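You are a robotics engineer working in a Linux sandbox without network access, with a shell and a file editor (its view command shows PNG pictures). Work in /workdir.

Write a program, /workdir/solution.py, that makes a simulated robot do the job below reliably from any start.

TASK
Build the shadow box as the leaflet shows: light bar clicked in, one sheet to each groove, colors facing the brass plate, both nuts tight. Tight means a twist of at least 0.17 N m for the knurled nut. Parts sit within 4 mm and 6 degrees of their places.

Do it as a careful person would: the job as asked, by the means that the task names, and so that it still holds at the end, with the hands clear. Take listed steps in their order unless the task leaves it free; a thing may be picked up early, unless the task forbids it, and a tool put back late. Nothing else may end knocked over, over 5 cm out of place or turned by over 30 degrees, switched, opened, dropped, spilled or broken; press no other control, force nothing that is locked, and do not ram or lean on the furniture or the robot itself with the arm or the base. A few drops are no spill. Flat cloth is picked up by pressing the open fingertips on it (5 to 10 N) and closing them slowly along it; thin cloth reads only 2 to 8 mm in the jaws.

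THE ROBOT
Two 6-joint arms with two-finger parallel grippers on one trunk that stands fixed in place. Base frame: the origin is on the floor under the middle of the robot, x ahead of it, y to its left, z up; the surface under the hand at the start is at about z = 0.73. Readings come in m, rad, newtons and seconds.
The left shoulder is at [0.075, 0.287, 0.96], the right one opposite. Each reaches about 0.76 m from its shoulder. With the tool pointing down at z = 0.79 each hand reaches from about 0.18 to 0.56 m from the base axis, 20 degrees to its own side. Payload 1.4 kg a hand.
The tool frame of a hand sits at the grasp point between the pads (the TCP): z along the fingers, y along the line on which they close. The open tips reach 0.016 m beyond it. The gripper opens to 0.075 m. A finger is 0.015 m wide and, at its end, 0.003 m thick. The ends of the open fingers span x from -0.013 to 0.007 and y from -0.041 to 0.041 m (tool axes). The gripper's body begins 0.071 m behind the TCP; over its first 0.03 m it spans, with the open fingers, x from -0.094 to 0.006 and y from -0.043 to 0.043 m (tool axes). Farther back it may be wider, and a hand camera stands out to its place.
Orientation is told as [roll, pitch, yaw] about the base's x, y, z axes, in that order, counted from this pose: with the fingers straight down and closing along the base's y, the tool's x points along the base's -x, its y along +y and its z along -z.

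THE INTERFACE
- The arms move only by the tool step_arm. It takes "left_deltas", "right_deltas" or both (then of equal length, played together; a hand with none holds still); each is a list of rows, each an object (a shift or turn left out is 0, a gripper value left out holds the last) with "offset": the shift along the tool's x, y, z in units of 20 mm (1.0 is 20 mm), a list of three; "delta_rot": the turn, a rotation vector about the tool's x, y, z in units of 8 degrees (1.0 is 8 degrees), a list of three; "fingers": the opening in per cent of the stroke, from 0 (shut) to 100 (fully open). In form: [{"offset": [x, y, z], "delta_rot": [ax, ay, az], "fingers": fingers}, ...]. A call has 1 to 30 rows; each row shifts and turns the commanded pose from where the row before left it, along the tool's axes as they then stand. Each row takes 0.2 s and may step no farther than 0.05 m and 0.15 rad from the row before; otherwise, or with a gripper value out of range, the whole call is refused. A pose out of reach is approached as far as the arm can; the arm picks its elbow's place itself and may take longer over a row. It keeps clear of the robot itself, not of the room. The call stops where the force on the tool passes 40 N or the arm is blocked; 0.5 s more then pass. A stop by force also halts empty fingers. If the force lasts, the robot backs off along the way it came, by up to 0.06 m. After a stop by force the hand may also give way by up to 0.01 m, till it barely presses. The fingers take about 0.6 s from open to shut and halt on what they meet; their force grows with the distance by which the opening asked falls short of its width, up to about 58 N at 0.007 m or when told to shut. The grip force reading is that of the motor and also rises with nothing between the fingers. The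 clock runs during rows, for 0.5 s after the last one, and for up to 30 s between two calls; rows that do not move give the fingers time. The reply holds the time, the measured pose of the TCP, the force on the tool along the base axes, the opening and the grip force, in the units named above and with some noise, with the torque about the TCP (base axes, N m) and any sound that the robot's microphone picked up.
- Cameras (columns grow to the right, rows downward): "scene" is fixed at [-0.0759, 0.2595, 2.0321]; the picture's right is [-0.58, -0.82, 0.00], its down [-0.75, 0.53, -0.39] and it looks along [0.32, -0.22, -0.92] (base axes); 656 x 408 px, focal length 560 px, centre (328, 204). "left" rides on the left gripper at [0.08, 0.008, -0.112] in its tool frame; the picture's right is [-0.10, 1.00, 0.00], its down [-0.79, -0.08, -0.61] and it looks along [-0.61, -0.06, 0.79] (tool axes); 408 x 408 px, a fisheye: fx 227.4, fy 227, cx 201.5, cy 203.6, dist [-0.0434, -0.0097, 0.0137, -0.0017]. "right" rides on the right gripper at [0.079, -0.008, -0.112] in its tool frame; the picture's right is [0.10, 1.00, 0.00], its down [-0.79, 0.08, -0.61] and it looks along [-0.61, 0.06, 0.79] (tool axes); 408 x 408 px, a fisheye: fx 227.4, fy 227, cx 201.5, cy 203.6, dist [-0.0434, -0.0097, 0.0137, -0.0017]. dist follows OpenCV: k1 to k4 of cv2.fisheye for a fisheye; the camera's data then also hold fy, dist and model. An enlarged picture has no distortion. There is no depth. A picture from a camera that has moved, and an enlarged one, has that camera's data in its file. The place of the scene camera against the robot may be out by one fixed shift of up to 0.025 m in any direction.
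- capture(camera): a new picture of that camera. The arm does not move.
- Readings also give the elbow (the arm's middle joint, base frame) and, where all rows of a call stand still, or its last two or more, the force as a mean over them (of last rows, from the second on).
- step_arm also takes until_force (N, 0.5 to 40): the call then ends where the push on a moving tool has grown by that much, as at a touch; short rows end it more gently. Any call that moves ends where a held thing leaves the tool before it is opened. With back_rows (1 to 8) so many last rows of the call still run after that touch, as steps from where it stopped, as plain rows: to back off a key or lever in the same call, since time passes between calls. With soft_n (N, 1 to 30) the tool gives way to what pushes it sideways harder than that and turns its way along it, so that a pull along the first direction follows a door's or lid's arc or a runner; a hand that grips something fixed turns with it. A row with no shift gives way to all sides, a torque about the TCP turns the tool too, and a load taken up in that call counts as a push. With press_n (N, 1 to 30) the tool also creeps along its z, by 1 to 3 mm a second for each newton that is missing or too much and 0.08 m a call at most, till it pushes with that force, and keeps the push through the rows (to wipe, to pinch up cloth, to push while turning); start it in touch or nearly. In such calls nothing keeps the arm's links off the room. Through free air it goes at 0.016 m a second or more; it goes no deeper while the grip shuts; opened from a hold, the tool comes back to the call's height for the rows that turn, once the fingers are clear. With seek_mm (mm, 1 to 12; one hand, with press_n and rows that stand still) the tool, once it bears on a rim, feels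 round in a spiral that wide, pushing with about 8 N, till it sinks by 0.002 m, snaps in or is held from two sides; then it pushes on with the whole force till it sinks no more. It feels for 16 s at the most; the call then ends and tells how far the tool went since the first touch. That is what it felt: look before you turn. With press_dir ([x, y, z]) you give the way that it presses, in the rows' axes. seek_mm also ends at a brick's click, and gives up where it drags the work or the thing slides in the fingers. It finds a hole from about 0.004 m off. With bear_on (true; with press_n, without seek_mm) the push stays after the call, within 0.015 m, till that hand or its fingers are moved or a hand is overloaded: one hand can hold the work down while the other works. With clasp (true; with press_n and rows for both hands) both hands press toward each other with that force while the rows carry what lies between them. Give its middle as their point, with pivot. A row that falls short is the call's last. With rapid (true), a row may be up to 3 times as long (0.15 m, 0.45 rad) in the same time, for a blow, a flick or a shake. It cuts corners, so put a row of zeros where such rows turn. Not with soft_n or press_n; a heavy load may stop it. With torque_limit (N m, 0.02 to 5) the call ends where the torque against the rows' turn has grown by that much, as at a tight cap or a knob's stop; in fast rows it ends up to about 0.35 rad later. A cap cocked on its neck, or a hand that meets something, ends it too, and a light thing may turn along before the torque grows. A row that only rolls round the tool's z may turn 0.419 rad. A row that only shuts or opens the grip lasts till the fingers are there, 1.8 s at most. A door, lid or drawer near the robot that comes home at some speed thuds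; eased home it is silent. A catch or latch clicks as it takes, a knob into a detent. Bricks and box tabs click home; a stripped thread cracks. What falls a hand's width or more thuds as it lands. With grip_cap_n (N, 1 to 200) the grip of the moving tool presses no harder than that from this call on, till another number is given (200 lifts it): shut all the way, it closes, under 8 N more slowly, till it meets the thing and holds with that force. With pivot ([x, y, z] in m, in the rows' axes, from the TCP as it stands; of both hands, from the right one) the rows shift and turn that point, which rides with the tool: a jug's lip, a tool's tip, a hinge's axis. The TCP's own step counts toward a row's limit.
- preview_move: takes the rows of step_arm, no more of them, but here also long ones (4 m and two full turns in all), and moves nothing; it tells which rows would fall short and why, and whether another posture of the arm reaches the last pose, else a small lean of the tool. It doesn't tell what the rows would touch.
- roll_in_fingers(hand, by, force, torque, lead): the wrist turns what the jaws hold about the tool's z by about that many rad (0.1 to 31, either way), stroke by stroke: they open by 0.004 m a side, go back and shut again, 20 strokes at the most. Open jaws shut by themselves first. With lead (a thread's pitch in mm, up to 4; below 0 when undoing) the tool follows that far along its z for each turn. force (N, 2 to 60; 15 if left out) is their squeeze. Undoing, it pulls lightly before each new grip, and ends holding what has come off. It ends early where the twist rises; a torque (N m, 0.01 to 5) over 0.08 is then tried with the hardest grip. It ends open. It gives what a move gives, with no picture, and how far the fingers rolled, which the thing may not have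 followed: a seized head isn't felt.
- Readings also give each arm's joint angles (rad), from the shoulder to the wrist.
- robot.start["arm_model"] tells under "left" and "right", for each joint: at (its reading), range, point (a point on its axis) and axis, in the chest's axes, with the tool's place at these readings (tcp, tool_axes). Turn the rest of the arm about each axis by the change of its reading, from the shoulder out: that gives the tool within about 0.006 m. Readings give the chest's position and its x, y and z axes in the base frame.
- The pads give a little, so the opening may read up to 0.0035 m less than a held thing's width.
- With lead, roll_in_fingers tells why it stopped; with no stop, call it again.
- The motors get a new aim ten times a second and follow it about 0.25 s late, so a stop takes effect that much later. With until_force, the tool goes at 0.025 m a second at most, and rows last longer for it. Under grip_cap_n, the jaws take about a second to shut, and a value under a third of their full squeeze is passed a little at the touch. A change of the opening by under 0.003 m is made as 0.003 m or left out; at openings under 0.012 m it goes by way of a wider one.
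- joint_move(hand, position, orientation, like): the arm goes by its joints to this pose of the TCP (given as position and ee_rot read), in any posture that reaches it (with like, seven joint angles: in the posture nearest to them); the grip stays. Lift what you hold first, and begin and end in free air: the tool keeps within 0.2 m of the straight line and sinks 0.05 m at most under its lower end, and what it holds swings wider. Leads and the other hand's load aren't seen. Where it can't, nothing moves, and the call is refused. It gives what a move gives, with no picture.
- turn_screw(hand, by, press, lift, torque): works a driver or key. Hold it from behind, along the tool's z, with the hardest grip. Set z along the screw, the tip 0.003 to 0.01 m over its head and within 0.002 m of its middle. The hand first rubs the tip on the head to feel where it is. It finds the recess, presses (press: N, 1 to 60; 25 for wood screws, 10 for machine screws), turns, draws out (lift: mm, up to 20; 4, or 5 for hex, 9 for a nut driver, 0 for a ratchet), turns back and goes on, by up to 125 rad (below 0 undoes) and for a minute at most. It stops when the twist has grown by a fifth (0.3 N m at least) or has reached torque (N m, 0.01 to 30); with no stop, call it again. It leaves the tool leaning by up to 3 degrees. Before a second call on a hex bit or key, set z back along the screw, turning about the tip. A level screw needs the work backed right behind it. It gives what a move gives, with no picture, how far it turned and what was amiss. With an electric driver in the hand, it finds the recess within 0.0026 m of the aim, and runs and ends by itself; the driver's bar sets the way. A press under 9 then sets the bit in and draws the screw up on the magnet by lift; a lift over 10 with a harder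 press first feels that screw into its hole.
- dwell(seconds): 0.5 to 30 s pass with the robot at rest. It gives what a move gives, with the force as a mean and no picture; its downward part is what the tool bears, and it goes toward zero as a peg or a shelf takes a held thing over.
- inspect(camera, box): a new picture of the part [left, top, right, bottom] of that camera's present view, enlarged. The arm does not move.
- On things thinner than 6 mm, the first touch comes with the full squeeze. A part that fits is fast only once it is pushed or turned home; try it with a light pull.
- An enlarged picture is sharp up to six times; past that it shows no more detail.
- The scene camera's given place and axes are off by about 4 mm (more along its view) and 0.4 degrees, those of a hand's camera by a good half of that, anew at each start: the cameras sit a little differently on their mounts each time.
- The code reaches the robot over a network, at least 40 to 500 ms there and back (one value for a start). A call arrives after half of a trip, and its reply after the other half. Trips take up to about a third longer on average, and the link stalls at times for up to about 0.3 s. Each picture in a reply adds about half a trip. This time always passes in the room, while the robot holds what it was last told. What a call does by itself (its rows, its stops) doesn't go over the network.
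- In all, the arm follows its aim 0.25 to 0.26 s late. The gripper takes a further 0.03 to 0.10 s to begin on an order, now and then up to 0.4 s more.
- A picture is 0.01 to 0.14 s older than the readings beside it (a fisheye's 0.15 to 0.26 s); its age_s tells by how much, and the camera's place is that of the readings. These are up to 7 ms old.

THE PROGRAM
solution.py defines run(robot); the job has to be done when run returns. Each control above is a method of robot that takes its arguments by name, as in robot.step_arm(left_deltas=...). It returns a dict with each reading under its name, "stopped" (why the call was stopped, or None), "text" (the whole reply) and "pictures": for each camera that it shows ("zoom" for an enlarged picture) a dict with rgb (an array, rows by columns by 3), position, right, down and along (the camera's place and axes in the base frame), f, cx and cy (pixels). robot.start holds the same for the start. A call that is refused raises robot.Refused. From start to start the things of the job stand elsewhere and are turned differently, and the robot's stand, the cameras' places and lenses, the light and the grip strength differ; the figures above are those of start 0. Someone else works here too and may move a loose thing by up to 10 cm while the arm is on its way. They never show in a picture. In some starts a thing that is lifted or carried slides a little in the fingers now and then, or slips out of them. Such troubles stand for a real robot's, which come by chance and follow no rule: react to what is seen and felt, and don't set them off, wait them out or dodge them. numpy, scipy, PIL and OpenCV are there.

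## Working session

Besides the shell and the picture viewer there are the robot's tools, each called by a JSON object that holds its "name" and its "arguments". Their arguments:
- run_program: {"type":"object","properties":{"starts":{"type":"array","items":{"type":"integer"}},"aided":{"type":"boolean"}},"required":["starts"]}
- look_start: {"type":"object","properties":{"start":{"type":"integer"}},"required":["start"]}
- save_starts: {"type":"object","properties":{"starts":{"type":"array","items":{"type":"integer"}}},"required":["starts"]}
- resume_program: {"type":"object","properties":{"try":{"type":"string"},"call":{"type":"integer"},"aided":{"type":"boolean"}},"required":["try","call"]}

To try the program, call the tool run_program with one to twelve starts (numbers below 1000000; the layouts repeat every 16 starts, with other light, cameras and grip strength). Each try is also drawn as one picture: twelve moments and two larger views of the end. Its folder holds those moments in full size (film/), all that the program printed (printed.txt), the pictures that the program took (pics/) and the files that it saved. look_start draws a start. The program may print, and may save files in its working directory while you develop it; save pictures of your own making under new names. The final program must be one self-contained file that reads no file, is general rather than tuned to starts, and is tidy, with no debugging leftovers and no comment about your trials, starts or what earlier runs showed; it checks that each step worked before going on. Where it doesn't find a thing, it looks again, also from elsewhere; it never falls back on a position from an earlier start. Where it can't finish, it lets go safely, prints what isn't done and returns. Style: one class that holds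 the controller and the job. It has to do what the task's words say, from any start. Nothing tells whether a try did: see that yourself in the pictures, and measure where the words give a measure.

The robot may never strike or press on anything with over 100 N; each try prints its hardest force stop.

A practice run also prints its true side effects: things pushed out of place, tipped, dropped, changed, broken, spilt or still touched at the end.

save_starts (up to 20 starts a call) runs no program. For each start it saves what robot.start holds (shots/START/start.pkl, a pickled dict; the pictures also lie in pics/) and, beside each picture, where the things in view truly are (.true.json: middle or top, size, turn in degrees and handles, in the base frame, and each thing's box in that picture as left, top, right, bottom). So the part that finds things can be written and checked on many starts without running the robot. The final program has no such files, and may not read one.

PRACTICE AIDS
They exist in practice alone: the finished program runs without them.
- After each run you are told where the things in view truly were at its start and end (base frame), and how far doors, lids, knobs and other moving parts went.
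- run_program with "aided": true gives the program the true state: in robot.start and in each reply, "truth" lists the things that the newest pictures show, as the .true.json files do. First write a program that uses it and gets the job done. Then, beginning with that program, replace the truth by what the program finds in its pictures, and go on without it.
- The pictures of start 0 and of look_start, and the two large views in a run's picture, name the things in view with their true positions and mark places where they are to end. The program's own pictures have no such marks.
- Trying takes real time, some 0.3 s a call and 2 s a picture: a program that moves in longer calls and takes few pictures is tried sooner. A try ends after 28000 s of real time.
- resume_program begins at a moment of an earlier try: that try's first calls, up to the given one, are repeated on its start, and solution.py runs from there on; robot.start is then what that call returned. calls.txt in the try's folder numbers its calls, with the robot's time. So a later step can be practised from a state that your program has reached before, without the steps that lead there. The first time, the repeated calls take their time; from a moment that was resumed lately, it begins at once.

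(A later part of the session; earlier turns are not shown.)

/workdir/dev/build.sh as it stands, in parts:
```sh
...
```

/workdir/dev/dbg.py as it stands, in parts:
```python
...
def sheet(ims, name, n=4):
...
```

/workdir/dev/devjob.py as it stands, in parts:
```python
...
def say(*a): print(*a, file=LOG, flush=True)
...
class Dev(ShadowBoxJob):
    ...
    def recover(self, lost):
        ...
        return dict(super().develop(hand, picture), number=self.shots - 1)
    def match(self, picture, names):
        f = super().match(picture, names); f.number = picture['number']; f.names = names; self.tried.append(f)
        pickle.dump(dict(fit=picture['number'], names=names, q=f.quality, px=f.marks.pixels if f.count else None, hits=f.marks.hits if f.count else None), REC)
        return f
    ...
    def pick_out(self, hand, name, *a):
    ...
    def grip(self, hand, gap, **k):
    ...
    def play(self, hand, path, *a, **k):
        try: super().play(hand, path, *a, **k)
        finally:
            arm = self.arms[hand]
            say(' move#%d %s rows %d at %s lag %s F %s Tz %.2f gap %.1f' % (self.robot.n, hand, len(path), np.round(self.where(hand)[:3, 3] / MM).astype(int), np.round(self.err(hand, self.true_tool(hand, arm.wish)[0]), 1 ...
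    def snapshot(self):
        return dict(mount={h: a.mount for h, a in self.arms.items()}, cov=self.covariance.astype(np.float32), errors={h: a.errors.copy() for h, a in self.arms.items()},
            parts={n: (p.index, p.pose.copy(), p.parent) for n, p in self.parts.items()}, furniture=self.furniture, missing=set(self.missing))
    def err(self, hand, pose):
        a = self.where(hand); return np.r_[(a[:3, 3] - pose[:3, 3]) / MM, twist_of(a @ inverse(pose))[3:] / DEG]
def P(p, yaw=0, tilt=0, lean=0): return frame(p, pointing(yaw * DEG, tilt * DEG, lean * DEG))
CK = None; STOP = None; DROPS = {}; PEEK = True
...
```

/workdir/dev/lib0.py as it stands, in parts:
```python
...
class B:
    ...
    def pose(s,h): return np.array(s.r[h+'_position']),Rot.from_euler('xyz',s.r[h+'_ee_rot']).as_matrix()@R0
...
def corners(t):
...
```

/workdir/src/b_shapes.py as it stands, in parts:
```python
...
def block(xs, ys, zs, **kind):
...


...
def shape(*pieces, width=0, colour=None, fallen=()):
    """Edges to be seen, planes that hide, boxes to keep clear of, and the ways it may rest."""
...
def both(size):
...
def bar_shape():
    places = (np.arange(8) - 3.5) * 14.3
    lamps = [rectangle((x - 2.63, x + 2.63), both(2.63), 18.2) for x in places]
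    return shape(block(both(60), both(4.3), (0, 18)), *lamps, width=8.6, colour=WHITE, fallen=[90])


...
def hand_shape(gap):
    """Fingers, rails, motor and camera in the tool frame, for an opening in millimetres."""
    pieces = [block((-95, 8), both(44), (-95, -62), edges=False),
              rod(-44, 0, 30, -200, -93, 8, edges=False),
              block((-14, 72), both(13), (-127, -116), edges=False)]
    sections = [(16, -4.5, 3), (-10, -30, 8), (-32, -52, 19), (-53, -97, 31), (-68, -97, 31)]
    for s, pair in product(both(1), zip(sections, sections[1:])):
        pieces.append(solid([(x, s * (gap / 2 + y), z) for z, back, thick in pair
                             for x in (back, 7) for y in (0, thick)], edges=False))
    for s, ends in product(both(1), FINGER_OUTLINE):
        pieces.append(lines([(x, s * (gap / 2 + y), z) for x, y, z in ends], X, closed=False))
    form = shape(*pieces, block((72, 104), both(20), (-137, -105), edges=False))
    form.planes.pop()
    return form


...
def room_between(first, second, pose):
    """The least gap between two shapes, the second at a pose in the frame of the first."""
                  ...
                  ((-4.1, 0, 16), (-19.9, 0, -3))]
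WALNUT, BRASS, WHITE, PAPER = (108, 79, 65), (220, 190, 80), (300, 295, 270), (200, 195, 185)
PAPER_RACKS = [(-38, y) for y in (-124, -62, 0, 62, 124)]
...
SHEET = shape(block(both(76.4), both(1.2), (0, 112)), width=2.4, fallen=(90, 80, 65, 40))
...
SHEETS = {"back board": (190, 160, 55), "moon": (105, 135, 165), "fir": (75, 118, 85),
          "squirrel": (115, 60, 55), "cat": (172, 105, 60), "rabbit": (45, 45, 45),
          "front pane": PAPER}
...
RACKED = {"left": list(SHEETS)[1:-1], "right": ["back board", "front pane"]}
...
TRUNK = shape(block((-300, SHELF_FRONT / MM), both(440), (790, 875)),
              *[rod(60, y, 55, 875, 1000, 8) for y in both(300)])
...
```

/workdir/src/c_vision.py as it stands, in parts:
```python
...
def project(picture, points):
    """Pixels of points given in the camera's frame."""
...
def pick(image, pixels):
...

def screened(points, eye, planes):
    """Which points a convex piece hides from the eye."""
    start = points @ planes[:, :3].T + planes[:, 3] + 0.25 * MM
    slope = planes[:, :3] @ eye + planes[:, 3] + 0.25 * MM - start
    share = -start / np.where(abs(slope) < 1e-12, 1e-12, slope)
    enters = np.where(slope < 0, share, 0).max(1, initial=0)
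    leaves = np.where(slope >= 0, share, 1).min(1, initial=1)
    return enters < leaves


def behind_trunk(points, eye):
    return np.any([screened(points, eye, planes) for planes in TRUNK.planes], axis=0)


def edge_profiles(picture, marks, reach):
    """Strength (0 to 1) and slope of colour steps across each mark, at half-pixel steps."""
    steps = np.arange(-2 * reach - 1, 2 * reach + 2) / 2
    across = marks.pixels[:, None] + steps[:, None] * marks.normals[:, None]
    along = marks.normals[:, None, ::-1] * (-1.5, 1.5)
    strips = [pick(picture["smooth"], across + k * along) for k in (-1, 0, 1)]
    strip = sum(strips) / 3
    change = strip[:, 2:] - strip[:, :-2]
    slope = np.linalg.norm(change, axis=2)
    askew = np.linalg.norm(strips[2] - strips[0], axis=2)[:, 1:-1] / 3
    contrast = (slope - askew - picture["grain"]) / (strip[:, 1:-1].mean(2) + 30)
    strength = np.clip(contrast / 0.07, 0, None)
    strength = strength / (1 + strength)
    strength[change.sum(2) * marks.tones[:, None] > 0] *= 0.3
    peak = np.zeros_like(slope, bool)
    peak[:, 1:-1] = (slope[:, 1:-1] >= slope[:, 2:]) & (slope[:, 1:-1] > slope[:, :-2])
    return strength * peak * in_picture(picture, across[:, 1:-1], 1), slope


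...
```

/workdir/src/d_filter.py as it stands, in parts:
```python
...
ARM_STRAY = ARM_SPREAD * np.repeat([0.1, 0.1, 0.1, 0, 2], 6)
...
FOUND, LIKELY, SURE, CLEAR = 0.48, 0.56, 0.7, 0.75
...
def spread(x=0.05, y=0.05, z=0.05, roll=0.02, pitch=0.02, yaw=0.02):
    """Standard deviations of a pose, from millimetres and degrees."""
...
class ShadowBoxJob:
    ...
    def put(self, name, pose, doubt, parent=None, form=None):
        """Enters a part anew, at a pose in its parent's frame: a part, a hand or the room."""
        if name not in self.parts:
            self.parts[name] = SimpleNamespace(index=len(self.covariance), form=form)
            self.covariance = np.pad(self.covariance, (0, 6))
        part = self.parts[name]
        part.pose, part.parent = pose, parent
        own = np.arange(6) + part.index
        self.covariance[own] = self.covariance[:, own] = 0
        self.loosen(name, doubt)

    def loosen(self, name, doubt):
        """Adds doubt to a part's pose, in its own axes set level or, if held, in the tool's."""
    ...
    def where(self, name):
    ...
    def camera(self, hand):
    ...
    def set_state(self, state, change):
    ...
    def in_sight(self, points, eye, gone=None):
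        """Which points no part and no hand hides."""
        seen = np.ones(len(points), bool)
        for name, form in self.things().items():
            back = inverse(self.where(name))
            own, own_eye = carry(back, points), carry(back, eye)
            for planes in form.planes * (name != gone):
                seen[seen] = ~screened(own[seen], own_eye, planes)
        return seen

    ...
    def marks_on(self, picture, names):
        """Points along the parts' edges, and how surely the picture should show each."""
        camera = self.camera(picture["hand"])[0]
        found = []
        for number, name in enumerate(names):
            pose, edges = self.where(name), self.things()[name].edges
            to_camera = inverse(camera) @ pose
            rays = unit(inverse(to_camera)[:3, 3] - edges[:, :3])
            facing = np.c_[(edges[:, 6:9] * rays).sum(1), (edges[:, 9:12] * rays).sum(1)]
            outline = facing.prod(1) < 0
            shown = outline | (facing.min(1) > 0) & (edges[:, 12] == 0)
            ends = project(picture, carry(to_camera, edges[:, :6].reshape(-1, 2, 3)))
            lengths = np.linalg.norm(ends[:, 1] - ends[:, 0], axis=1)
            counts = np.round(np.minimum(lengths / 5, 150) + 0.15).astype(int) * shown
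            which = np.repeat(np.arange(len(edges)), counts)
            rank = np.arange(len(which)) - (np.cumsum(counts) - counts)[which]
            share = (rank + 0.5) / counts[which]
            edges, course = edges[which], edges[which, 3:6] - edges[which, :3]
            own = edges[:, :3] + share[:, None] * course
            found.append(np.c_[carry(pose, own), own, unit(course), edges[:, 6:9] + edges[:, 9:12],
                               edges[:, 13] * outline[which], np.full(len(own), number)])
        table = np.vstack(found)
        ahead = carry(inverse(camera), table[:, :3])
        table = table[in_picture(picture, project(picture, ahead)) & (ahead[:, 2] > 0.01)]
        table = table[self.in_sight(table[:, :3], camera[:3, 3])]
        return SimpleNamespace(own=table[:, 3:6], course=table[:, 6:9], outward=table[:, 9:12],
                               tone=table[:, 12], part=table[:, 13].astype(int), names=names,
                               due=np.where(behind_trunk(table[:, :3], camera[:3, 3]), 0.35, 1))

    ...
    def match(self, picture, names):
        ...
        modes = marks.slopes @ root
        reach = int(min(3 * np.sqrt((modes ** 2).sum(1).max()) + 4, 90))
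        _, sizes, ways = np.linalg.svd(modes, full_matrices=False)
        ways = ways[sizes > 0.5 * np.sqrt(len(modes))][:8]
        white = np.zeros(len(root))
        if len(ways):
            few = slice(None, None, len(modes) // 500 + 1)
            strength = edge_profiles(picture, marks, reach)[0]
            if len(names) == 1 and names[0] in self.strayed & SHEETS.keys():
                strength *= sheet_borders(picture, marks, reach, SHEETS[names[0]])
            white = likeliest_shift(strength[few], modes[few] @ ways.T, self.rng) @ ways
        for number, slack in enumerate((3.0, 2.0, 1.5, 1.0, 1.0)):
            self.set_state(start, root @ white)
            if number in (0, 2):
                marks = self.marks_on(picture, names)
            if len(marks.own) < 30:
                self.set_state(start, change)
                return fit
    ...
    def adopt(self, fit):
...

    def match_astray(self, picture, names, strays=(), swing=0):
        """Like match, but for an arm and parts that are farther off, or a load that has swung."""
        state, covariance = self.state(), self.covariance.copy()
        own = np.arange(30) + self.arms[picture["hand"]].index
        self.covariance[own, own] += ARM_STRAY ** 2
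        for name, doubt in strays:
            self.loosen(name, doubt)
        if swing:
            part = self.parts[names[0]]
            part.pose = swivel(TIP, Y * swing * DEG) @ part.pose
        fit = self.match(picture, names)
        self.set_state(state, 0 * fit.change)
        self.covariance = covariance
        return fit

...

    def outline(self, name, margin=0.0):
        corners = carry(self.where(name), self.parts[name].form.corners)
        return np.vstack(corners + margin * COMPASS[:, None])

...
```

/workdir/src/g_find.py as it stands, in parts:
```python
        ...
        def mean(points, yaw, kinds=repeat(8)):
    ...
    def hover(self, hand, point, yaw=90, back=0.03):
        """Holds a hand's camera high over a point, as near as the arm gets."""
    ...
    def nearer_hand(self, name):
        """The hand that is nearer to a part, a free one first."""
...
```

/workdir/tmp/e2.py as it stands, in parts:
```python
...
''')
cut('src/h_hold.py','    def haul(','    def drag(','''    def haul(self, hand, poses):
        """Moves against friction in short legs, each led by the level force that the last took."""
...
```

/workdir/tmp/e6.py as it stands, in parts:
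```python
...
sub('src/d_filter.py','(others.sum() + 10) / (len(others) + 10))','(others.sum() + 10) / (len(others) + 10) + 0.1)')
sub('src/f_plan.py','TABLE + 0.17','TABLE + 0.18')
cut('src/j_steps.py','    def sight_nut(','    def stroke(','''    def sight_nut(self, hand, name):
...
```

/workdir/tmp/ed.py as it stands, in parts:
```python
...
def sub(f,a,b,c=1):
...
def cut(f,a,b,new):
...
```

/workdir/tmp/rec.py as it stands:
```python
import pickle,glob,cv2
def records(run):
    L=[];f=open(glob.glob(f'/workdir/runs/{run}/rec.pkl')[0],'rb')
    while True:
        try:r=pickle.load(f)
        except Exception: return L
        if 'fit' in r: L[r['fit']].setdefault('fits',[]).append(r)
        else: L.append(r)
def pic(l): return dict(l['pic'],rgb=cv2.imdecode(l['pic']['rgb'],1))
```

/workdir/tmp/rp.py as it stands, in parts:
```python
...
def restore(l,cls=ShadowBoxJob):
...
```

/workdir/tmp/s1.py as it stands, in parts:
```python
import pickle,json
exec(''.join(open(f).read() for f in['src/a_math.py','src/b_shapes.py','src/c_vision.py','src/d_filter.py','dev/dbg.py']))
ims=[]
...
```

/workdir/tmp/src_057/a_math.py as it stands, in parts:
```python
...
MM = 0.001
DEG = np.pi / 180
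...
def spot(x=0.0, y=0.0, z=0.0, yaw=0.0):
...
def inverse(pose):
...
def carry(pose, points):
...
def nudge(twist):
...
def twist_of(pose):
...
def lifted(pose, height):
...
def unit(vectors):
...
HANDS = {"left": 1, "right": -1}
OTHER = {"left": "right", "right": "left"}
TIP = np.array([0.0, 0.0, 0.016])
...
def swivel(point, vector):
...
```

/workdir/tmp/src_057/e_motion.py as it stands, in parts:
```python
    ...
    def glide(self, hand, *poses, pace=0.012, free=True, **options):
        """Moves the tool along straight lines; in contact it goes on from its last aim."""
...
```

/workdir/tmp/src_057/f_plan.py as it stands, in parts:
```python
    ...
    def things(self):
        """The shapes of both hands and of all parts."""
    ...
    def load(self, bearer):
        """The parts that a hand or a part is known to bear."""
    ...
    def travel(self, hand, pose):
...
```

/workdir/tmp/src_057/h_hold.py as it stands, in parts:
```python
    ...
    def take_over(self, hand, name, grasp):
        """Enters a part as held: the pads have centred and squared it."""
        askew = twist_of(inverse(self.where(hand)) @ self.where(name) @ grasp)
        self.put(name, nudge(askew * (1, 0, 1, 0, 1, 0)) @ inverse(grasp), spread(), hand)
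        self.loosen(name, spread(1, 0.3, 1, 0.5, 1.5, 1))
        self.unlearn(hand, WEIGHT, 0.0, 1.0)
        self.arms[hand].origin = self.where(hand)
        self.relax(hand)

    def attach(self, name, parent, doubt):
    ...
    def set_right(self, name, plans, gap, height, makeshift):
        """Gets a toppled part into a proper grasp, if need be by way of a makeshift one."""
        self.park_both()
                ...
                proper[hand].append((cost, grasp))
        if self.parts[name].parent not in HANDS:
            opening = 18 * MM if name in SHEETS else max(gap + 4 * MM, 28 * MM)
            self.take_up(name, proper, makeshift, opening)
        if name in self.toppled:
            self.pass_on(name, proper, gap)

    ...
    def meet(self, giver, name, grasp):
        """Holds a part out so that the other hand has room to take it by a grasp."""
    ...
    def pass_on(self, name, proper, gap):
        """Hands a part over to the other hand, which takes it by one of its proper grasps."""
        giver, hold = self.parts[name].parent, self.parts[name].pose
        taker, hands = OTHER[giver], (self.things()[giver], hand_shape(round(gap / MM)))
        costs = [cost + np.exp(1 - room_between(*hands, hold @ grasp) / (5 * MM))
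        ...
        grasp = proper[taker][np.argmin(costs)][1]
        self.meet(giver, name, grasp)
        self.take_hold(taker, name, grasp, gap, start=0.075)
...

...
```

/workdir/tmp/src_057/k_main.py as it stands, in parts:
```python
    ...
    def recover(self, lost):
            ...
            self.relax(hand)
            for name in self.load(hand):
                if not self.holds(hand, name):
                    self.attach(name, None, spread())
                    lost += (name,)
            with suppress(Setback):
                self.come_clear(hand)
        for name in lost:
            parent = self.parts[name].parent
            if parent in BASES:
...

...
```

View /workdir/tmp/m.png

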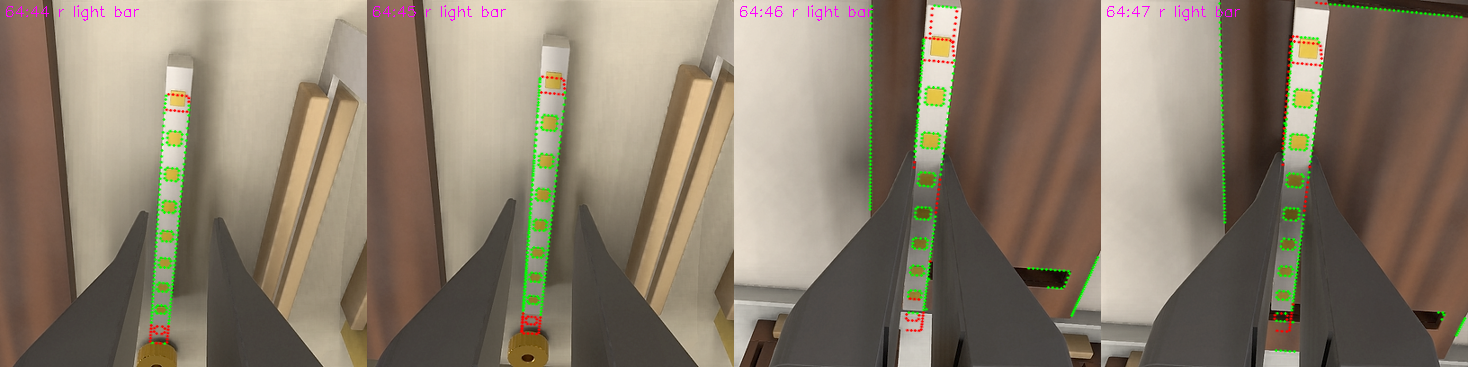

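```bash
cd /workdir && cp -r src tmp/src_059 && cat > tmp/e1.py <<'EOF'
exec(open('/workdir/tmp/ed.py').read())
# bar hops
sub('src/b_shapes.py', '''    places = (np.arange(8) - 3.5) * 14.3
''', '''    places = (np.arange(8) - 3.5) * LAMP_PITCH / MM
''')
sub('src/b_shapes.py', 'WALNUT, BRASS, WHITE, PAPER =', 'LAMP_PITCH = 14.3 * MM\nWALNUT, BRASS, WHITE, PAPER =')
cut('src/d_filter.py', '    def match_astray(', '    def outline(', '''    def match_astray(self, picture, names, strays=(), pose=None):
        """Like match, but for an arm and parts that are farther off, or from another pose."""
        state, covariance = self.state(), self.covariance.copy()
        own = np.arange(30) + self.arms[picture["hand"]].index
        self.covariance[own, own] += ARM_STRAY ** 2
        for name, doubt in strays:
            self.loosen(name, doubt)
        if pose is not None:
            self.parts[names[0]].pose = pose
        fit = self.match(picture, names)
        self.set_state(state, 0 * fit.change)
        self.covariance = covariance
        return fit

    def see(self, picture, *names, strays=()):
        """Updates the model if the parts are in a picture; strays tell how they may be off.

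        A load may also have swung in the fingers, and the bar may be a lamp off, as they repeat.
        """
        def or_better(*guess):
            fit = self.match_astray(picture, names, *guess)
            return fit if fit.quality > best.quality + 0.05 else best

        best, part = self.match(picture, names), self.parts.get(names[0])
        for stray in [[]] + [[stray] for stray in strays]:
            if best.quality < CLEAR:
                best = or_better(stray)
        for swing, way in product((7, 14, 21, 28), both(DEG)):
            if strays and part.parent in HANDS and best.first < SURE:
                best = or_better(strays[:1], swivel(TIP, Y * swing * way) @ part.pose)
        for hop in both(LAMP_PITCH):
            if names[0] == "light bar":
                best = or_better([], part.pose @ spot(hop))
        if best.quality >= FOUND:
            self.adopt(best)
        return best.quality >= FOUND

''')
# the camera's own box
sub('src/b_shapes.py', '''    form = shape(*pieces, block((72, 104), both(20), (-137, -105), edges=False))
    form.planes.pop()
    return form
''', '''    return shape(*pieces, block((72, 104), both(20), (-137, -105), edges=False))
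''')
cut('src/c_vision.py', 'def screened(', 'def edge_profiles', '''def screened(form, points, eye):
    """Which points a shape hides from the eye; a piece that houses the eye hides nothing."""
    hidden = np.zeros(len(points), bool)
    for planes in form.planes:
        start = points[~hidden] @ planes[:, :3].T + planes[:, 3] + 0.25 * MM
        end = planes[:, :3] @ eye + planes[:, 3] + 0.25 * MM
        share = start / np.where(abs(start - end) < 1e-12, -1e-12, start - end)
        enters = np.where(end < start, share, 0).max(1, initial=0)
        leaves = np.where(end >= start, share, 1).min(1, initial=1)
        hidden[~hidden] = (enters < leaves) & (end.max() > 0)
    return hidden


''')
sub('src/d_filter.py', '''            back = inverse(self.where(name))
            own, own_eye = carry(back, points), carry(back, eye)
            for planes in form.planes * (name != gone):
                seen[seen] = ~screened(own[seen], own_eye, planes)
''', '''            if name != gone:
                back = inverse(self.where(name))
                seen[seen] = ~screened(form, carry(back, points[seen]), carry(back, eye))
''')
sub('src/d_filter.py', '''due=np.where(behind_trunk(table[:, :3], camera[:3, 3]), 0.35, 1))''', '''due=1 - 0.65 * screened(TRUNK, table[:, :3], camera[:3, 3]))''')
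sub('src/f_plan.py', 'behind_trunk(points, eye)', 'screened(TRUNK, points, eye)')
# colour weighting only where a sheet shows its face
sub('src/d_filter.py', '''            if len(names) == 1 and names[0] in self.strayed & SHEETS.keys():
''', '''            if len(names) == 1 and self.shows_face(picture["hand"], names[0]):
''')
sub('src/d_filter.py', '''    def match(self, picture, names):''', '''    def shows_face(self, hand, name):
        """Tells if a part is a sheet that has strayed, and if a camera sees it from a broad side."""
        eye = carry(inverse(self.where(name)), self.camera(hand)[0][:3, 3])
        return name in self.strayed & SHEETS.keys() and abs(unit(eye)[1]) > 0.35

    def match(self, picture, names):''')
# hand-over
cut('src/h_hold.py', '        giver, hold = self.parts[name].parent, self.parts[name].pose\n', '        self.meet(giver, name, grasp)', '''        def hindrance(option):
            poses = [part.pose @ option[1] @ spot(z=z) for z in (0, -0.04, -0.075)]
            room = min(room_between(*hands, pose) for pose in poses)
            eye = carry(poses[-1], self.arms[taker].mount[:3, 3])
            hidden = screened(hands[0], carry(part.pose, part.form.skin), eye).mean()
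            return option[0] + np.exp(1 - room / (5 * MM)) + 3 * hidden

        part = self.parts[name]
        giver, taker = part.parent, OTHER[part.parent]
        hands = self.things()[giver], hand_shape(round(gap / MM))
        grasp = min(proper[taker], key=hindrance)[1]
''')
# where a part was taken from
sub('src/h_hold.py', '''        askew = twist_of(inverse(self.where(hand)) @ self.where(name) @ grasp)
''', '''        if self.parts[name].parent not in HANDS:
            self.parts[name].origin = self.where(name)
        askew = twist_of(inverse(self.where(hand)) @ self.where(name) @ grasp)
''')
sub('src/h_hold.py', '''        self.arms[hand].origin = self.where(hand)
''', '')
sub('src/k_main.py', '''        arm = self.arms[hand]
        for name in self.load(hand):
            with suppress(Setback):
                self.travel(hand, lifted(arm.origin, 0.04))
                self.glide(hand, arm.origin, pace=4 * MM, free=False)
            self.attach(name, None, spread())
        self.grip(hand, arm.gap + 0.012)
''', '''        for name in self.load(hand):
            origin = self.parts[name].origin @ inverse(self.parts[name].pose)
            with suppress(Setback):
                self.travel(hand, lifted(origin, 0.04))
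                self.glide(hand, origin, pace=4 * MM, free=False)
            self.attach(name, None, spread())
        self.grip(hand, self.arms[hand].gap + 0.012)
''')
sub('src/d_filter.py', 'SimpleNamespace(index=len(self.covariance), form=form)', 'SimpleNamespace(index=len(self.covariance), form=form, origin=None)')
EOF
python3 tmp/e1.py && grep -n "behind_trunk\|\.origin" src/*.py tmp/dry.py dev/devjob.py; for s in 65 66 67 68 64; do echo "--$s"; grep -E "^!!|pick|DROPPED|truth#.*(paper-cut|pane|board)" runs/059_start$s/log.txt | sed -n '/DROPPED/,$p' | sed 's/  */ /g' | cut -c1-150 | head -24; done
```

```text
src/h_hold.py:35:            self.parts[name].origin = self.where(name)
src/k_main.py:56:            origin = self.parts[name].origin @ inverse(self.parts[name].pose)
--65
 #317 DROPPED
!! fir: the left arm has stopped: out of reach @fit_sheet>take>rise>glide>play>play
 pick[131] left fir at [455. 361. 752.] 92 0.44 0.51 0.36 0.61 0.26 0.45 0.58 0.32 0.28 0.19 0.51 0.23 0.65 0.62 0.27 0.62 0.52 0.51 0.42 0.18 0.44 0.
!! fir: the fir is not where it was @fit_sheet>take>set_right>take_up>take_hold
 pick[159] left paper tray at [408. 305. 730.] -88 0.78 ev 303
 pick[175] left fir at [452. 362. 752.] 92 0.45 0.50 0.34 0.46 0.39 0.12 0.45 0.37 0.27 0.43 0.38 0.66 0.40 0.25 0.67 0.30 0.53 0.20 0.11 0.45 0.54 0.
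!! fir: the fir is not where it was @fit_sheet>take>set_right>take_up>take_hold
 pick[220] left paper tray at [408. 306. 730.] -88 0.78 ev 303
 pick[237] left fir at [447. 438. 749.] 2 0.38 0.56 0.28 0.51 0.00 0.56 0.38 0.53 0.42 0.25 0.29 0.32 0.57 0.56 0.26 0.61 0.50 0.00 0.41 0.20 0.34 0.0
 truth#537 fir paper-cut [468 350 792 -87 7]
!! fir: something holds the left arm back @fit_sheet>take>set_right>take_up>take_hold>travel>swing>play>play
 truth#542 fir paper-cut [465 351 791 -87 3]
 truth#548 rabbit paper-cut [418 375 791 -81 2]
 truth#548 cat paper-cut [538 394 791 -81 0]
 truth#548 squirrel paper-cut [296 356 791 -81 3]
 truth#548 fir paper-cut [481 387 791 -81 5]
 truth#548 paper-cut tray [422 337 742 -81 0]
!! fir: something holds the left arm back @fit_sheet>take>set_right>take_up>take_hold>travel>swing>play>play
 truth#551 rabbit paper-cut [412 377 791 -80 2]
 truth#551 fir paper-cut [471 392 791 -80 4]
 truth#552 squirrel paper-cut [290 357 791 -80 0]
--66
 #238 DROPPED
!! back board: the right arm has stopped: out of reach @fit_sheet>take>rise>glide>play>play
 truth#239 back board [ 456 -351 802 -89 30]
 pick[91] right back board at [ 486. -346. 752.] -88 0.27 0.19 0.65 0.18 0.53 0.32 0.28 0.25 0.52 0.58 0.52 0.27 0.53 0.53 0.25 0.60 0.47 0.42 0.46 0.
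 truth#314 back board [ 457 -351 900 -89 29]
 truth#315 back board [419 -66 938 54 102]
 truth#316 back board [ 381 -6 1018 66 91]
!! back board: something is in the left arm's way @fit_sheet>take>set_right>pass_on>take_hold>travel
 truth#321 back board [ 244 -377 983 136 64]
 truth#322 back board [ 172 -410 966 139 51]
 truth#323 back board [ 172 -409 975 139 51]
 truth#324 back board [ 521 -148 961 33 100]
 truth#325 back board [ 383 -5 1021 47 83]
!! back board: the back board is not where it was @fit_sheet>take>set_right>pass_on>take_hold
 truth#338 back board [ 488 -272 1012 38 92]
 truth#339 back board [ 171 -413 965 139 51]
 truth#340 back board [ 169 -412 974 139 50]
 truth#341 back board [ 455 -96 1035 53 86]
 truth#342 back board [ 378 -4 1022 58 79]
 truth#351 back board [ 381 -10 1020 57 80]
 truth#355 back board [ 375 -17 1019 55 80]
 truth#356 back board [ 374 -18 1083 54 79]
 truth#357 back board [354 368 966 45 20]
 truth#358 back board [197 420 951 40 0]
--67
 #341 DROPPED
!! back board: the right arm has stopped: out of reach @fit_sheet>take>rise>glide>play>play
 pick[166] right back board NONE 0.42 0.27 0.32 0.20 0.18 0.55 0.27 0.28 0.36 0.14 0.00 0.25 0.26 0.26 0.46 0.00 0.49 0.31 0.15 0.48 0.00 0.05 0.30 0.
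 pick[214] right back board at [ 529. -363. 736.] -91 0.75 0.24 0.36 0.25 0.32 0.53 0.45 0.48 0.69 0.48 0.53 0.45 0.50 0.53 0.06 0.42 0.42 0.39 0.42 0
 truth#467 back board [ 541 -350 821 -90 3]
 truth#468 back board [330 -33 940 -90 0]
 truth#476 back board [330 -33 930 -90 0]
 truth#477 back board [330 -33 922 -90 0]
 truth#478 back board [331 -33 912 -90 0]
 truth#479 back board [331 -33 888 -90 0]
 truth#480 back board [331 -32 817 -90 0]
 truth#498 moon paper-cut [349 278 911 -91 2]
 truth#499 moon paper-cut [315 -31 962 -90 0]
 truth#504 moon paper-cut [317 -35 937 -90 0]
 truth#507 moon paper-cut [316 -33 929 -90 0]
 truth#508 moon paper-cut [317 -33 920 -90 0]
 truth#509 moon paper-cut [317 -33 910 -90 0]
 truth#510 moon paper-cut [317 -33 886 -90 0]
 truth#511 moon paper-cut [317 -35 813 -90 0]
 truth#528 fir paper-cut [475 278 904 -90 2]
 truth#529 fir paper-cut [302 -34 963 -90 0]
 truth#534 fir paper-cut [302 -33 934 -90 0]
 truth#538 fir paper-cut [303 -34 920 -90 0]
 truth#539 fir paper-cut [302 -34 911 -90 0]
--68
 #357 DROPPED
!! fir: the left arm has stopped: out of reach @fit_sheet>take>rise>glide>play>play
 truth#358 rabbit paper-cut [394 328 791 -90 4]
 truth#358 fir paper-cut [426 328 798 -90 37]
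 pick[178] left fir at [479. 334. 736.] -90 0.31 0.58 0.54 0.33 0.36 0.50 0.57 0.48 0.10 0.52 0.42 0.08 0.32 0.53 0.12 0.61 0.40 0.41 0.54 0.14 0.62 0
!! fir: the fir is not where it was @fit_sheet>take>set_right>take_up>take_hold
 pick[183] left paper tray at [415. 295. 730.] -90 0.71 ev 231
 pick[225] left fir at [477. 349. 753.] -90 0.40 0.58 0.63 0.13 0.48 0.35 0.56 0.51 0.60 0.61 0.51 0.24 0.49 0.37 0.13 0.59 0.50 0.39 0.37 0.09 0.47 0
!! fir: the fir is not where it was @fit_sheet>take>set_right>take_up>take_hold
 pick[246] left paper tray at [417. 296. 730.] -90 0.69 0.69 0.43 0.39 0.36 0.35 0.67 0.39 0.17 0.28 0.28 ev 225
 pick[307] left fir at [480. 350. 750.] -90 0.54 0.39 0.42 0.51 0.35 0.33 0.53 0.51 0.59 0.09 0.48 0.54 0.31 0.37 0.09 0.39 0.23 0.46 0.34 0.62 0.43 0
 truth#591 fir paper-cut [425 321 805 -90 38]
!! fir: something holds the left arm back @fit_sheet>take>set_right>take_up>take_hold>travel>swing>play>play
 truth#595 fir paper-cut [426 328 798 -90 37]
 truth#601 rabbit paper-cut [384 330 791 -91 4]
 truth#601 cat paper-cut [514 328 791 -91 3]
 truth#601 squirrel paper-cut [266 333 791 -91 3]
 truth#601 fir paper-cut [417 330 798 -91 37]
 truth#601 paper-cut tray [387 292 742 -91 0]
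!! fir: the fir is not where it was @fit_sheet>take>set_right>take_up>take_hold
--64
 #511 DROPPED
!! moon: the left arm has stopped: out of reach @fit_sheet>take>rise>glide>play>play
 truth#512 moon paper-cut [243 275 798 -89 37]
 pick[154] left moon at [165. 291. 751.] 90 0.28 0.47 0.60 0.36 0.40 0.51 0.48 0.43 0.22 0.45 0.00 0.52 0.62 0.40 0.60 0.30 0.38 0.31 0.61 0.46 0.42 0
!! moon: the left arm has stopped: out of reach @fit_sheet>take>set_right>take_up>take_hold>glide>play>play
 truth#593 moon paper-cut [258 275 804 -89 19]
!! moon: the moon is not where it was @fit_sheet>take>set_right>take_up>take_hold
 truth#597 moon paper-cut [264 275 805 -89 13]
 truth#599 moon paper-cut [275 275 791 -89 1]
 pick[184] left paper tray at [339. 235. 730.] -90 0.82 ev 296
 pick[199] left moon at [167. 291. 752.] 90 0.14 0.42 0.19 0.49 0.34 0.57 0.55 0.20 0.47 0.44 0.33 0.10 0.26 0.64 0.55 0.60 0.55 0.50 0.44 0.26 0.62 0
!! moon: the fingers have missed the moon @fit_sheet>take>set_right>take_up>take_hold
 pick[242] left paper tray at [339. 233. 730.] -90 0.80 ev 274
 pick[271] left moon at [167. 285. 748.] 90 0.55 0.49 0.43 0.46 0.44 0.43 0.38 0.60 0.30 0.26 0.50 0.26 0.29 0.55 0.47 0.41 0.51 0.32 0.36 0.03 0.37 0
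!! moon: the moon is not where it was @fit_sheet>take>set_right>take_up>take_hold
```

```bash
cd /workdir && for s in 64 65 66 67 68 69; do echo "--$s"; grep -E "before recovery|DROPPED" runs/059_start$s/log.txt | grep -A1 DROPPED | grep recovery | cut -c1-70;  grep -E "^!!" runs/059_start$s/log.txt | grep "stopped" | cut -c1-60 | head -4; done; grep -E "^ see.*(moon|fir|cat|rabbit|squirrel|pane|board)" runs/053_start5[2-4]/log.txt | grep -v plinth | awk '{print $4,$7,$8}' | cut -c1-40 | head -60 | column -c 200
```

```text
--64
== before recovery (): checkpoint 512 t=953 cpu=71
!! moon: the left arm has stopped: out of reach @fit_sheet>t
!! moon: the left arm has stopped: out of reach @fit_sheet>t
--65
== before recovery (): checkpoint 318 t=577 cpu=65
!! fir: the left arm has stopped: out of reach @fit_sheet>ta
--66
== before recovery (): checkpoint 239 t=398 cpu=38
== before recovery (): checkpoint 453 t=810 cpu=111
== before recovery (): checkpoint 596 t=1106 cpu=152
!! back board: the right arm has stopped: out of reach @fit_
!! squirrel: the left arm has stopped: out of reach @fit_she
!! front pane: the right arm has stopped: out of reach @fit_
--67
== before recovery (): checkpoint 342 t=488 cpu=74
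== before recovery (): checkpoint 560 t=725 cpu=115
!! left side: the left arm has stopped: stopped in row 5 (le
!! back board: the right arm has stopped: out of reach @fit_
!! squirrel: the left arm has stopped: out of reach @fit_she
--68
== before recovery (): checkpoint 358 t=677 cpu=55
!! back board: the right arm has stopped: stopped in row 5 (
!! fir: the left arm has stopped: out of reach @fit_sheet>ta
--69
== before recovery (): checkpoint 263 t=498 cpu=39
== before recovery (): checkpoint 337 t=661 cpu=53
!! moon: the left arm has stopped: out of reach @fit_sheet>t
!! fir: the left arm has stopped: out of reach @fit_sheet>tabash: column: command not found
```

```bash
cd /workdir && cat > dev/e28.py <<'EOF'
def body(j):
    for p in j.parts.values(): p.origin = getattr(p, 'origin', None)
    name = next(n for h in HANDS for n in j.load(h)); j.recover(())
    hand = j.nearer_hand(name); last, pose = j.where(name), j.parts[name].pose
    for yaw, back in VIEWS:
        with suppress(Setback): j.hover(hand, last[:3, 3], yaw, back)
        j.missing.discard(name); j.pick_out(hand, name, last, 0.16)
        out = []
        for k in np.argsort([-f.likeness for f in j.bests])[:4]:
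            f = j.bests[k]; p = f.start[1][name] @ nudge(f.change[j.parts[name].index:][:6])
            out.append('%d:%.2f/%.0f %s t%.0f' % (k, f.likeness, f.evidence, np.round(carry(p, SHEET.corners.mean(0)) / MM).astype(int), np.arccos(abs(p[2, 2])) / DEG))
        say('@@', yaw, back, j.shots, *out)
        j.put(name, pose, spread()); j.missing.add(name)
    j.robot.capture(camera='scene'); say('@@ truth', [(t['centre'], t.get('tilt')) for t in j.robot.truth if name in t['name']])
VIEWS = [(90, -0.03), (55, -0.02), (40, 0.0), (0, 0.0), (0, -0.05)]
EOF
dev/build.sh dev/e28.py 059_start68 358
```

```text
built
```

{"name": "resume_program", "arguments": {"try": "059_start68", "call": 358, "aided": true}}

```text
start 68: the program ran to its end; ended at 869 s after 277 calls; force stops 0; side effects: none; picture: runs/060_start68/film.png
truly, at the start (base frame, m): shadow box plinth middle [0.405, 0.001, 0.813], turned 42.0 degrees; grooved side middle [0.385, 0.195, 0.801], turned -90.0 degrees; grooved side middle [0.535, 0.195, 0.801], turned -90.0 degrees; rabbit paper-cut middle [0.462, 0.328, 0.791], turned -90.0 degrees; cat paper-cut middle [0.586, 0.328, 0.791], turned -90.0 degrees; squirrel paper-cut middle [0.338, 0.328, 0.791], turned -90.0 degrees; fir paper-cut middle [0.524, 0.328, 0.791], turned -90.0 degrees; moon paper-cut middle [0.399, 0.328, 0.791], turned -90.0 degrees; front pane middle [0.536, -0.3, 0.791], turned -90.0 degrees; back board middle [0.586, -0.3, 0.791], turned -90.0 degrees; shadow box lid middle [0.377, -0.3, 0.753], turned -90.0 degrees; light bar middle [0.484, -0.3, 0.744], turned -90.0 degrees; knurled nut middle [0.499, -0.186, 0.742], turned -105.0 degrees; knurled nut middle [0.484, -0.401, 0.742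], turned 90.0 degrees; woodwork tray middle [0.46, -0.3, 0.742], turned -90.0 degrees; paper-cut tray middle [0.46, 0.29, 0.742], turned -90.0 degrees
truly, at the end (base frame, m): shadow box plinth middle [0.329, -0.004, 0.813], turned -90.0 degrees; grooved side middle [0.33, 0.074, 0.805], turned -90.0 degrees; grooved side middle [0.329, -0.082, 0.805], turned 90.0 degrees; rabbit paper-cut middle [0.394, 0.328, 0.791], turned -90.0 degrees; cat paper-cut middle [0.523, 0.328, 0.791], turned -90.0 degrees; squirrel paper-cut middle [0.275, 0.329, 0.791], turned -90.0 degrees; fir paper-cut middle [0.426, 0.328, 0.798], turned -90.0 degrees; moon paper-cut middle [0.357, -0.005, 0.813], turned -90.0 degrees; front pane middle [0.465, -0.298, 0.791], turned -89.0 degrees; back board middle [0.371, -0.006, 0.813], turned -90.0 degrees; shadow box lid middle [0.306, -0.3, 0.753], turned -89.0 degrees; light bar middle [0.364, -0.005, 0.762], turned 90.0 degrees; knurled nut middle [0.426, -0.184, 0.742], turned -104.0 degrees; knurled nut middle [0.414, -0.399, 0.742], turned 91.0 degrees; paper-cut tray middle [0.397, 0.29, 0.742], turned -90.0 degrees; woodwork tray middle [0.389, -0.299, 0.742], turned -89.0 degrees
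```

```bash
cd /workdir && grep "@@\|ERROR" runs/060_start68/log.txt | sed 's/  */ /g; s/\[ /[/g' | cut -c1-260
```

```text
@@ 90 -0.03 56 2:0.58/30 [446 333 798] t36 6:0.57/31 [481 349 740] t89 45:0.57/39 [424 347 753] t89 10:0.55/50 [503 367 755] t90
@@ 55 -0.02 108 2:0.74/106 [444 334 798] t37 5:0.66/55 [464 347 761] t89 47:0.64/51 [420 346 759] t89 28:0.63/51 [420 346 759] t90
@@ 40 0.0 158 2:0.64/78 [435 335 799] t28 41:0.60/43 [418 345 764] t88 6:0.60/17 [478 350 739] t88 44:0.58/36 [440 366 763] t90
@@ 0 0.0 211 7:0.58/28 [347 340 744] t83 6:0.52/33 [348 351 734] t89 48:0.50/11 [509 250 741] t89 33:0.49/57 [445 342 780] t37
@@ 0 -0.05 264 37:0.51/57 [445 341 783] t37 7:0.50/25 [347 345 748] t82 29:0.47/7 [497 262 762] t89 4:0.45/20 [450 335 794] t40
@@ truth [([0.426, 0.328, 0.798], 37)]
```

```bash
cd /workdir && python3 tmp/w.py 5 0.75 060_68=1,5,57,60,109,112,159,162,212,215 && python3 - <<'EOF'
import sys;sys.path.insert(0,'/workdir/tmp')
from rec import *
L=records('060_start68')
print([(i,round(max([f['q'] for f in l.get('fits',[])] or [0]),2)) for i,l in enumerate(L) if i in (0,1,2,3,4,5,55,56,57,58,59,60,107,108,109,110,111,112)])
EOF
```

```text
[(0, 0), (1, np.float64(0.33)), (2, np.float64(0.59)), (3, np.float64(0.58)), (4, np.float64(0.13)), (5, np.float64(0.39)), (55, np.float64(0.68)), (56, 0), (57, np.float64(0.34)), (58, np.float64(0.1)), (59, np.float64(0.88)), (60, np.float64(0.15)), (107, np.float64(0.58)), (108, 0), (109, np.float64(0.25)), (110, np.float64(0.1)), (111, np.float64(0.77)), (112, np.float64(0.34))]
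```

View /workdir/tmp/m.png

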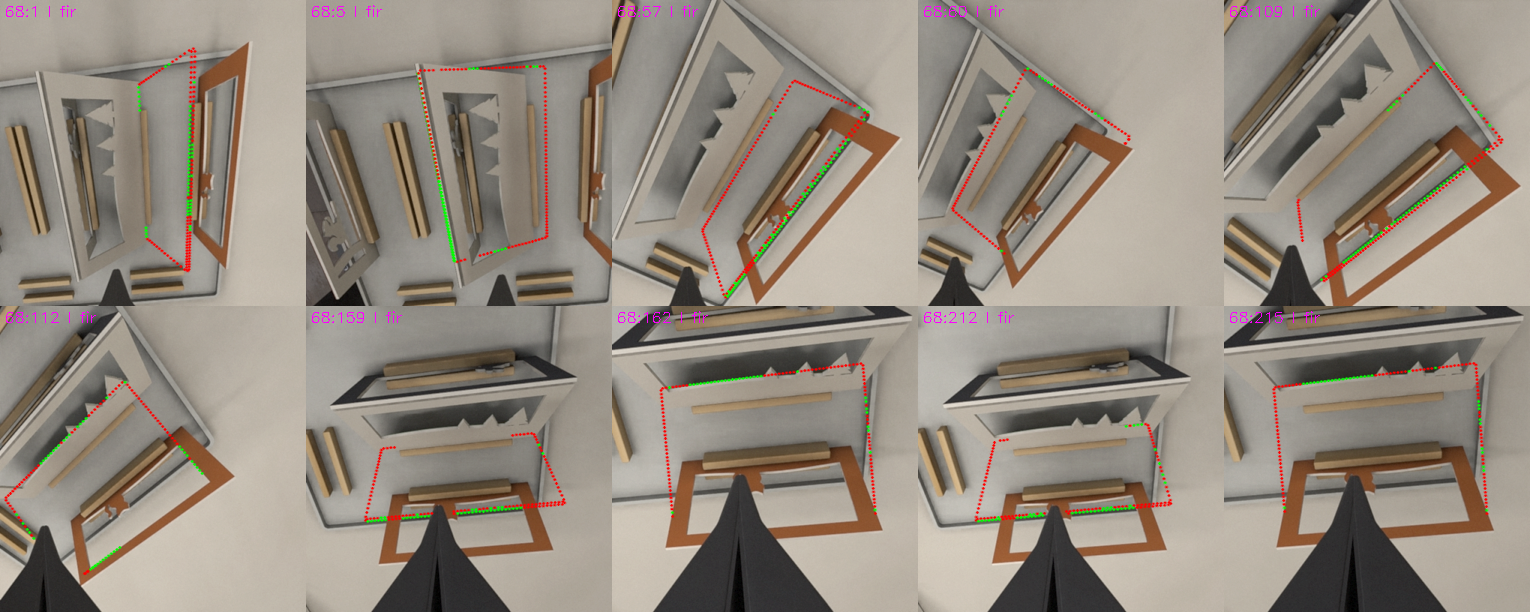

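```bash
cd /workdir && cat > tmp/t8.py <<'EOF'
import sys;sys.path.insert(0,'/workdir/tmp')
from rp import *
# rectified views of the paper-cuts as seen when they are sorted
L=records('053_start52');ims=[]
for i,l in enumerate(L):
    if l['tag'] in RACKED['left']+['front pane','back board'] and l.get('fits') and l['fits'][0]['names'][0]==l['tag'] and len(l['fits'][0]['names'])>1 and l['cam']==('right' if l['tag'] in RACKED['left'] else 'left') and not any(t==l['tag'] for t,_ in ims):
        j,p=restore(l);n=l['tag'];f=j.match(p,l['fits'][0]['names']);j.adopt(f)
        xs,zs=np.meshgrid(np.arange(-85,85,.5),np.arange(120,-8,-.5))
        pts=carry(j.where(n),np.stack([xs,0*xs-1.2,zs],-1)*MM)
        im=pick(p['rgb'],project(p,carry(inverse(j.camera(l['cam'])[0]),pts)))[...,::-1].copy()
        for x in (-76.4,-64,64,76.4): im[::6,int((x+85)*2)]=(255,0,255)
        for z in (0,50,100,112): im[int((120-z)*2),::6]=(255,0,255)
        ims.append((n,im))
sheet([m for _,m in ims],'/workdir/tmp/m.png',4)
EOF
python3 tmp/t8.py
```

```text
(no output)
```

View /workdir/tmp/m.png

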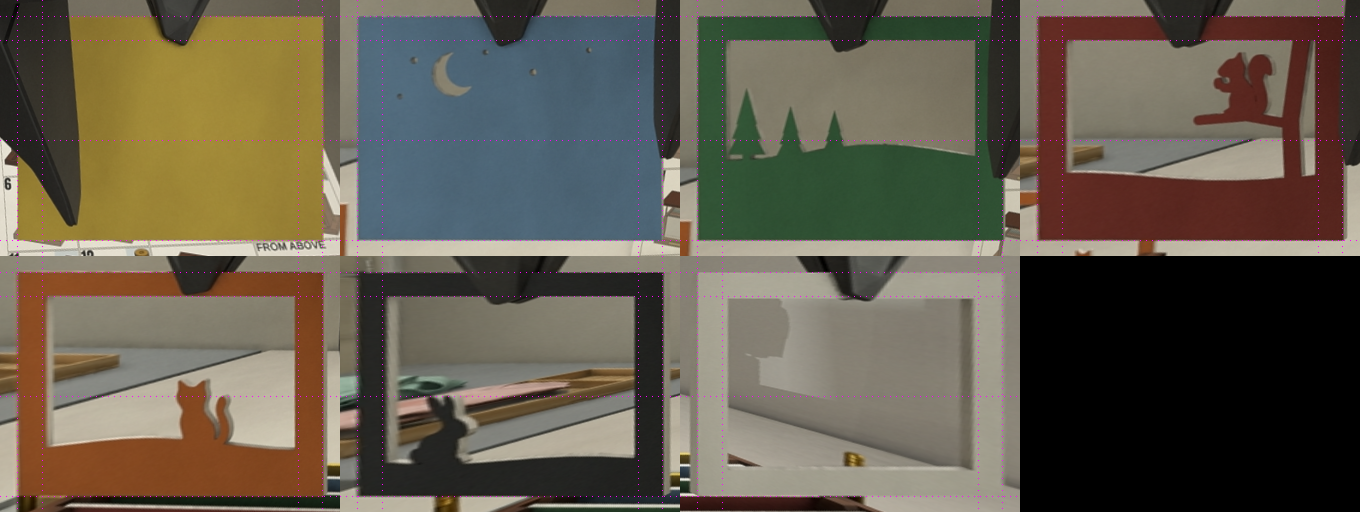

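```bash
cd /workdir && sed -i 's/^VIEWS = .*/VIEWS = [(90, -0.05), (65, -0.03), (50, -0.03), (115, -0.03), (20, 0.05)]/' dev/e28.py && dev/build.sh dev/e28.py 059_start65 318
```

```text
built
```

{"name": "resume_program", "arguments": {"try": "059_start65", "call": 318, "aided": true}}

```text
start 65: the program ran to its end; ended at 685 s after 228 calls; force stops 0; side effects: none; picture: runs/061_start65/film.png
truly, at the start (base frame, m): shadow box plinth middle [0.403, -0.03, 0.813], turned 25.0 degrees; grooved side middle [0.332, 0.209, 0.801], turned -87.0 degrees; grooved side middle [0.482, 0.217, 0.801], turned -87.0 degrees; rabbit paper-cut middle [0.402, 0.346, 0.791], turned -87.0 degrees; cat paper-cut middle [0.526, 0.353, 0.791], turned -87.0 degrees; squirrel paper-cut middle [0.278, 0.339, 0.791], turned -87.0 degrees; fir paper-cut middle [0.464, 0.349, 0.791], turned -87.0 degrees; moon paper-cut middle [0.339, 0.343, 0.791], turned -87.0 degrees; front pane middle [0.487, -0.3, 0.791], turned -90.0 degrees; back board middle [0.537, -0.3, 0.791], turned -90.0 degrees; shadow box lid middle [0.327, -0.3, 0.753], turned -90.0 degrees; light bar middle [0.434, -0.3, 0.744], turned -90.0 degrees; knurled nut middle [0.473, -0.186, 0.742], turned -141.0 degrees; knurled nut middle [0.434, -0.401, 0.742], turned 90.0 degrees; woodwork tray middle [0.41, -0.3, 0.742], turned -90.0 degrees; paper-cut tray middle [0.402, 0.308, 0.742], turned -87.0 degrees
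truly, at the end (base frame, m): shadow box plinth middle [0.289, 0.005, 0.813], turned -89.0 degrees; grooved side middle [0.287, 0.083, 0.805], turned -89.0 degrees; grooved side middle [0.29, -0.073, 0.805], turned 91.0 degrees; rabbit paper-cut middle [0.402, 0.346, 0.791], turned -87.0 degrees; cat paper-cut middle [0.526, 0.353, 0.791], turned -87.0 degrees; squirrel paper-cut middle [0.278, 0.34, 0.791], turned -87.0 degrees; fir paper-cut middle [0.459, 0.349, 0.791], turned -87.0 degrees; moon paper-cut middle [0.316, 0.005, 0.813], turned -89.0 degrees; front pane middle [0.487, -0.3, 0.791], turned -90.0 degrees; back board middle [0.33, 0.006, 0.813], turned -89.0 degrees; shadow box lid middle [0.327, -0.3, 0.753], turned -90.0 degrees; light bar middle [0.324, 0.005, 0.762], turned 91.0 degrees; knurled nut middle [0.473, -0.186, 0.742], turned -141.0 degrees; knurled nut middle [0.434, -0.401, 0.742], turned 90.0 degrees; paper-cut tray middle [0.402, 0.308, 0.742], turned -87.0 degrees; woodwork tray middle [0.41, -0.3, 0.742], turned -90.0 degrees
```

```bash
cd /workdir && dev/build.sh dev/e28.py 059_start64 512
```

```text
built
```

{"name": "resume_program", "arguments": {"try": "059_start64", "call": 512, "aided": true}}

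```text
start 64: the program ran to its end; ended at 1094 s after 225 calls; force stops 0; side effects: none; picture: runs/062_start64/film.png
truly, at the start (base frame, m): shadow box plinth middle [0.324, -0.066, 0.813], turned -170.0 degrees; grooved side middle [0.235, 0.145, 0.801], turned -90.0 degrees; grooved side middle [0.385, 0.145, 0.801], turned -90.0 degrees; rabbit paper-cut middle [0.312, 0.278, 0.791], turned -90.0 degrees; cat paper-cut middle [0.436, 0.278, 0.791], turned -90.0 degrees; squirrel paper-cut middle [0.188, 0.278, 0.791], turned -90.0 degrees; fir paper-cut middle [0.374, 0.278, 0.791], turned -90.0 degrees; moon paper-cut middle [0.249, 0.278, 0.791], turned -90.0 degrees; front pane middle [0.385, -0.33, 0.791], turned -92.0 degrees; back board middle [0.433, -0.332, 0.791], turned -92.0 degrees; shadow box lid middle [0.222, -0.324, 0.753], turned -92.0 degrees; light bar middle [0.329, -0.328, 0.744], turned -92.0 degrees; knurled nut middle [0.333, -0.227, 0.742], turned 88.0 degrees; knurled nut middle [0.326, -0.429, 0.742], turned 88.0 degrees; woodwork tray middle [0.305, -0.327, 0.742], turned -92.0 degrees; paper-cut tray middle [0.31, 0.24, 0.742], turned -90.0 degrees
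truly, at the end (base frame, m): shadow box plinth middle [0.294, -0.024, 0.813], turned -89.0 degrees; grooved side middle [0.293, 0.054, 0.805], turned -89.0 degrees; grooved side middle [0.296, -0.102, 0.805], turned 91.0 degrees; rabbit paper-cut middle [0.34, 0.276, 0.791], turned -89.0 degrees; cat paper-cut middle [0.464, 0.279, 0.791], turned -89.0 degrees; squirrel paper-cut middle [0.211, 0.274, 0.791], turned -89.0 degrees; fir paper-cut middle [0.4, 0.278, 0.791], turned -89.0 degrees; moon paper-cut middle [0.243, 0.275, 0.798], turned -89.0 degrees; front pane middle [0.385, -0.33, 0.791], turned -92.0 degrees; back board middle [0.337, -0.021, 0.813], turned -89.0 degrees; shadow box lid middle [0.222, -0.324, 0.753], turned -92.0 degrees; light bar middle [0.329, -0.023, 0.762], turned 91.0 degrees; knurled nut middle [0.333, -0.227, 0.742], turned 88.0 degrees; knurled nut middle [0.326, -0.429, 0.742], turned 88.0 degrees; paper-cut tray middle [0.339, 0.238, 0.742], turned -89.0 degrees; woodwork tray middle [0.305, -0.327, 0.742], turned -92.0 degrees
```

```bash
cd /workdir && dev/build.sh dev/e28.py 059_start66 596
```

```text
built
```

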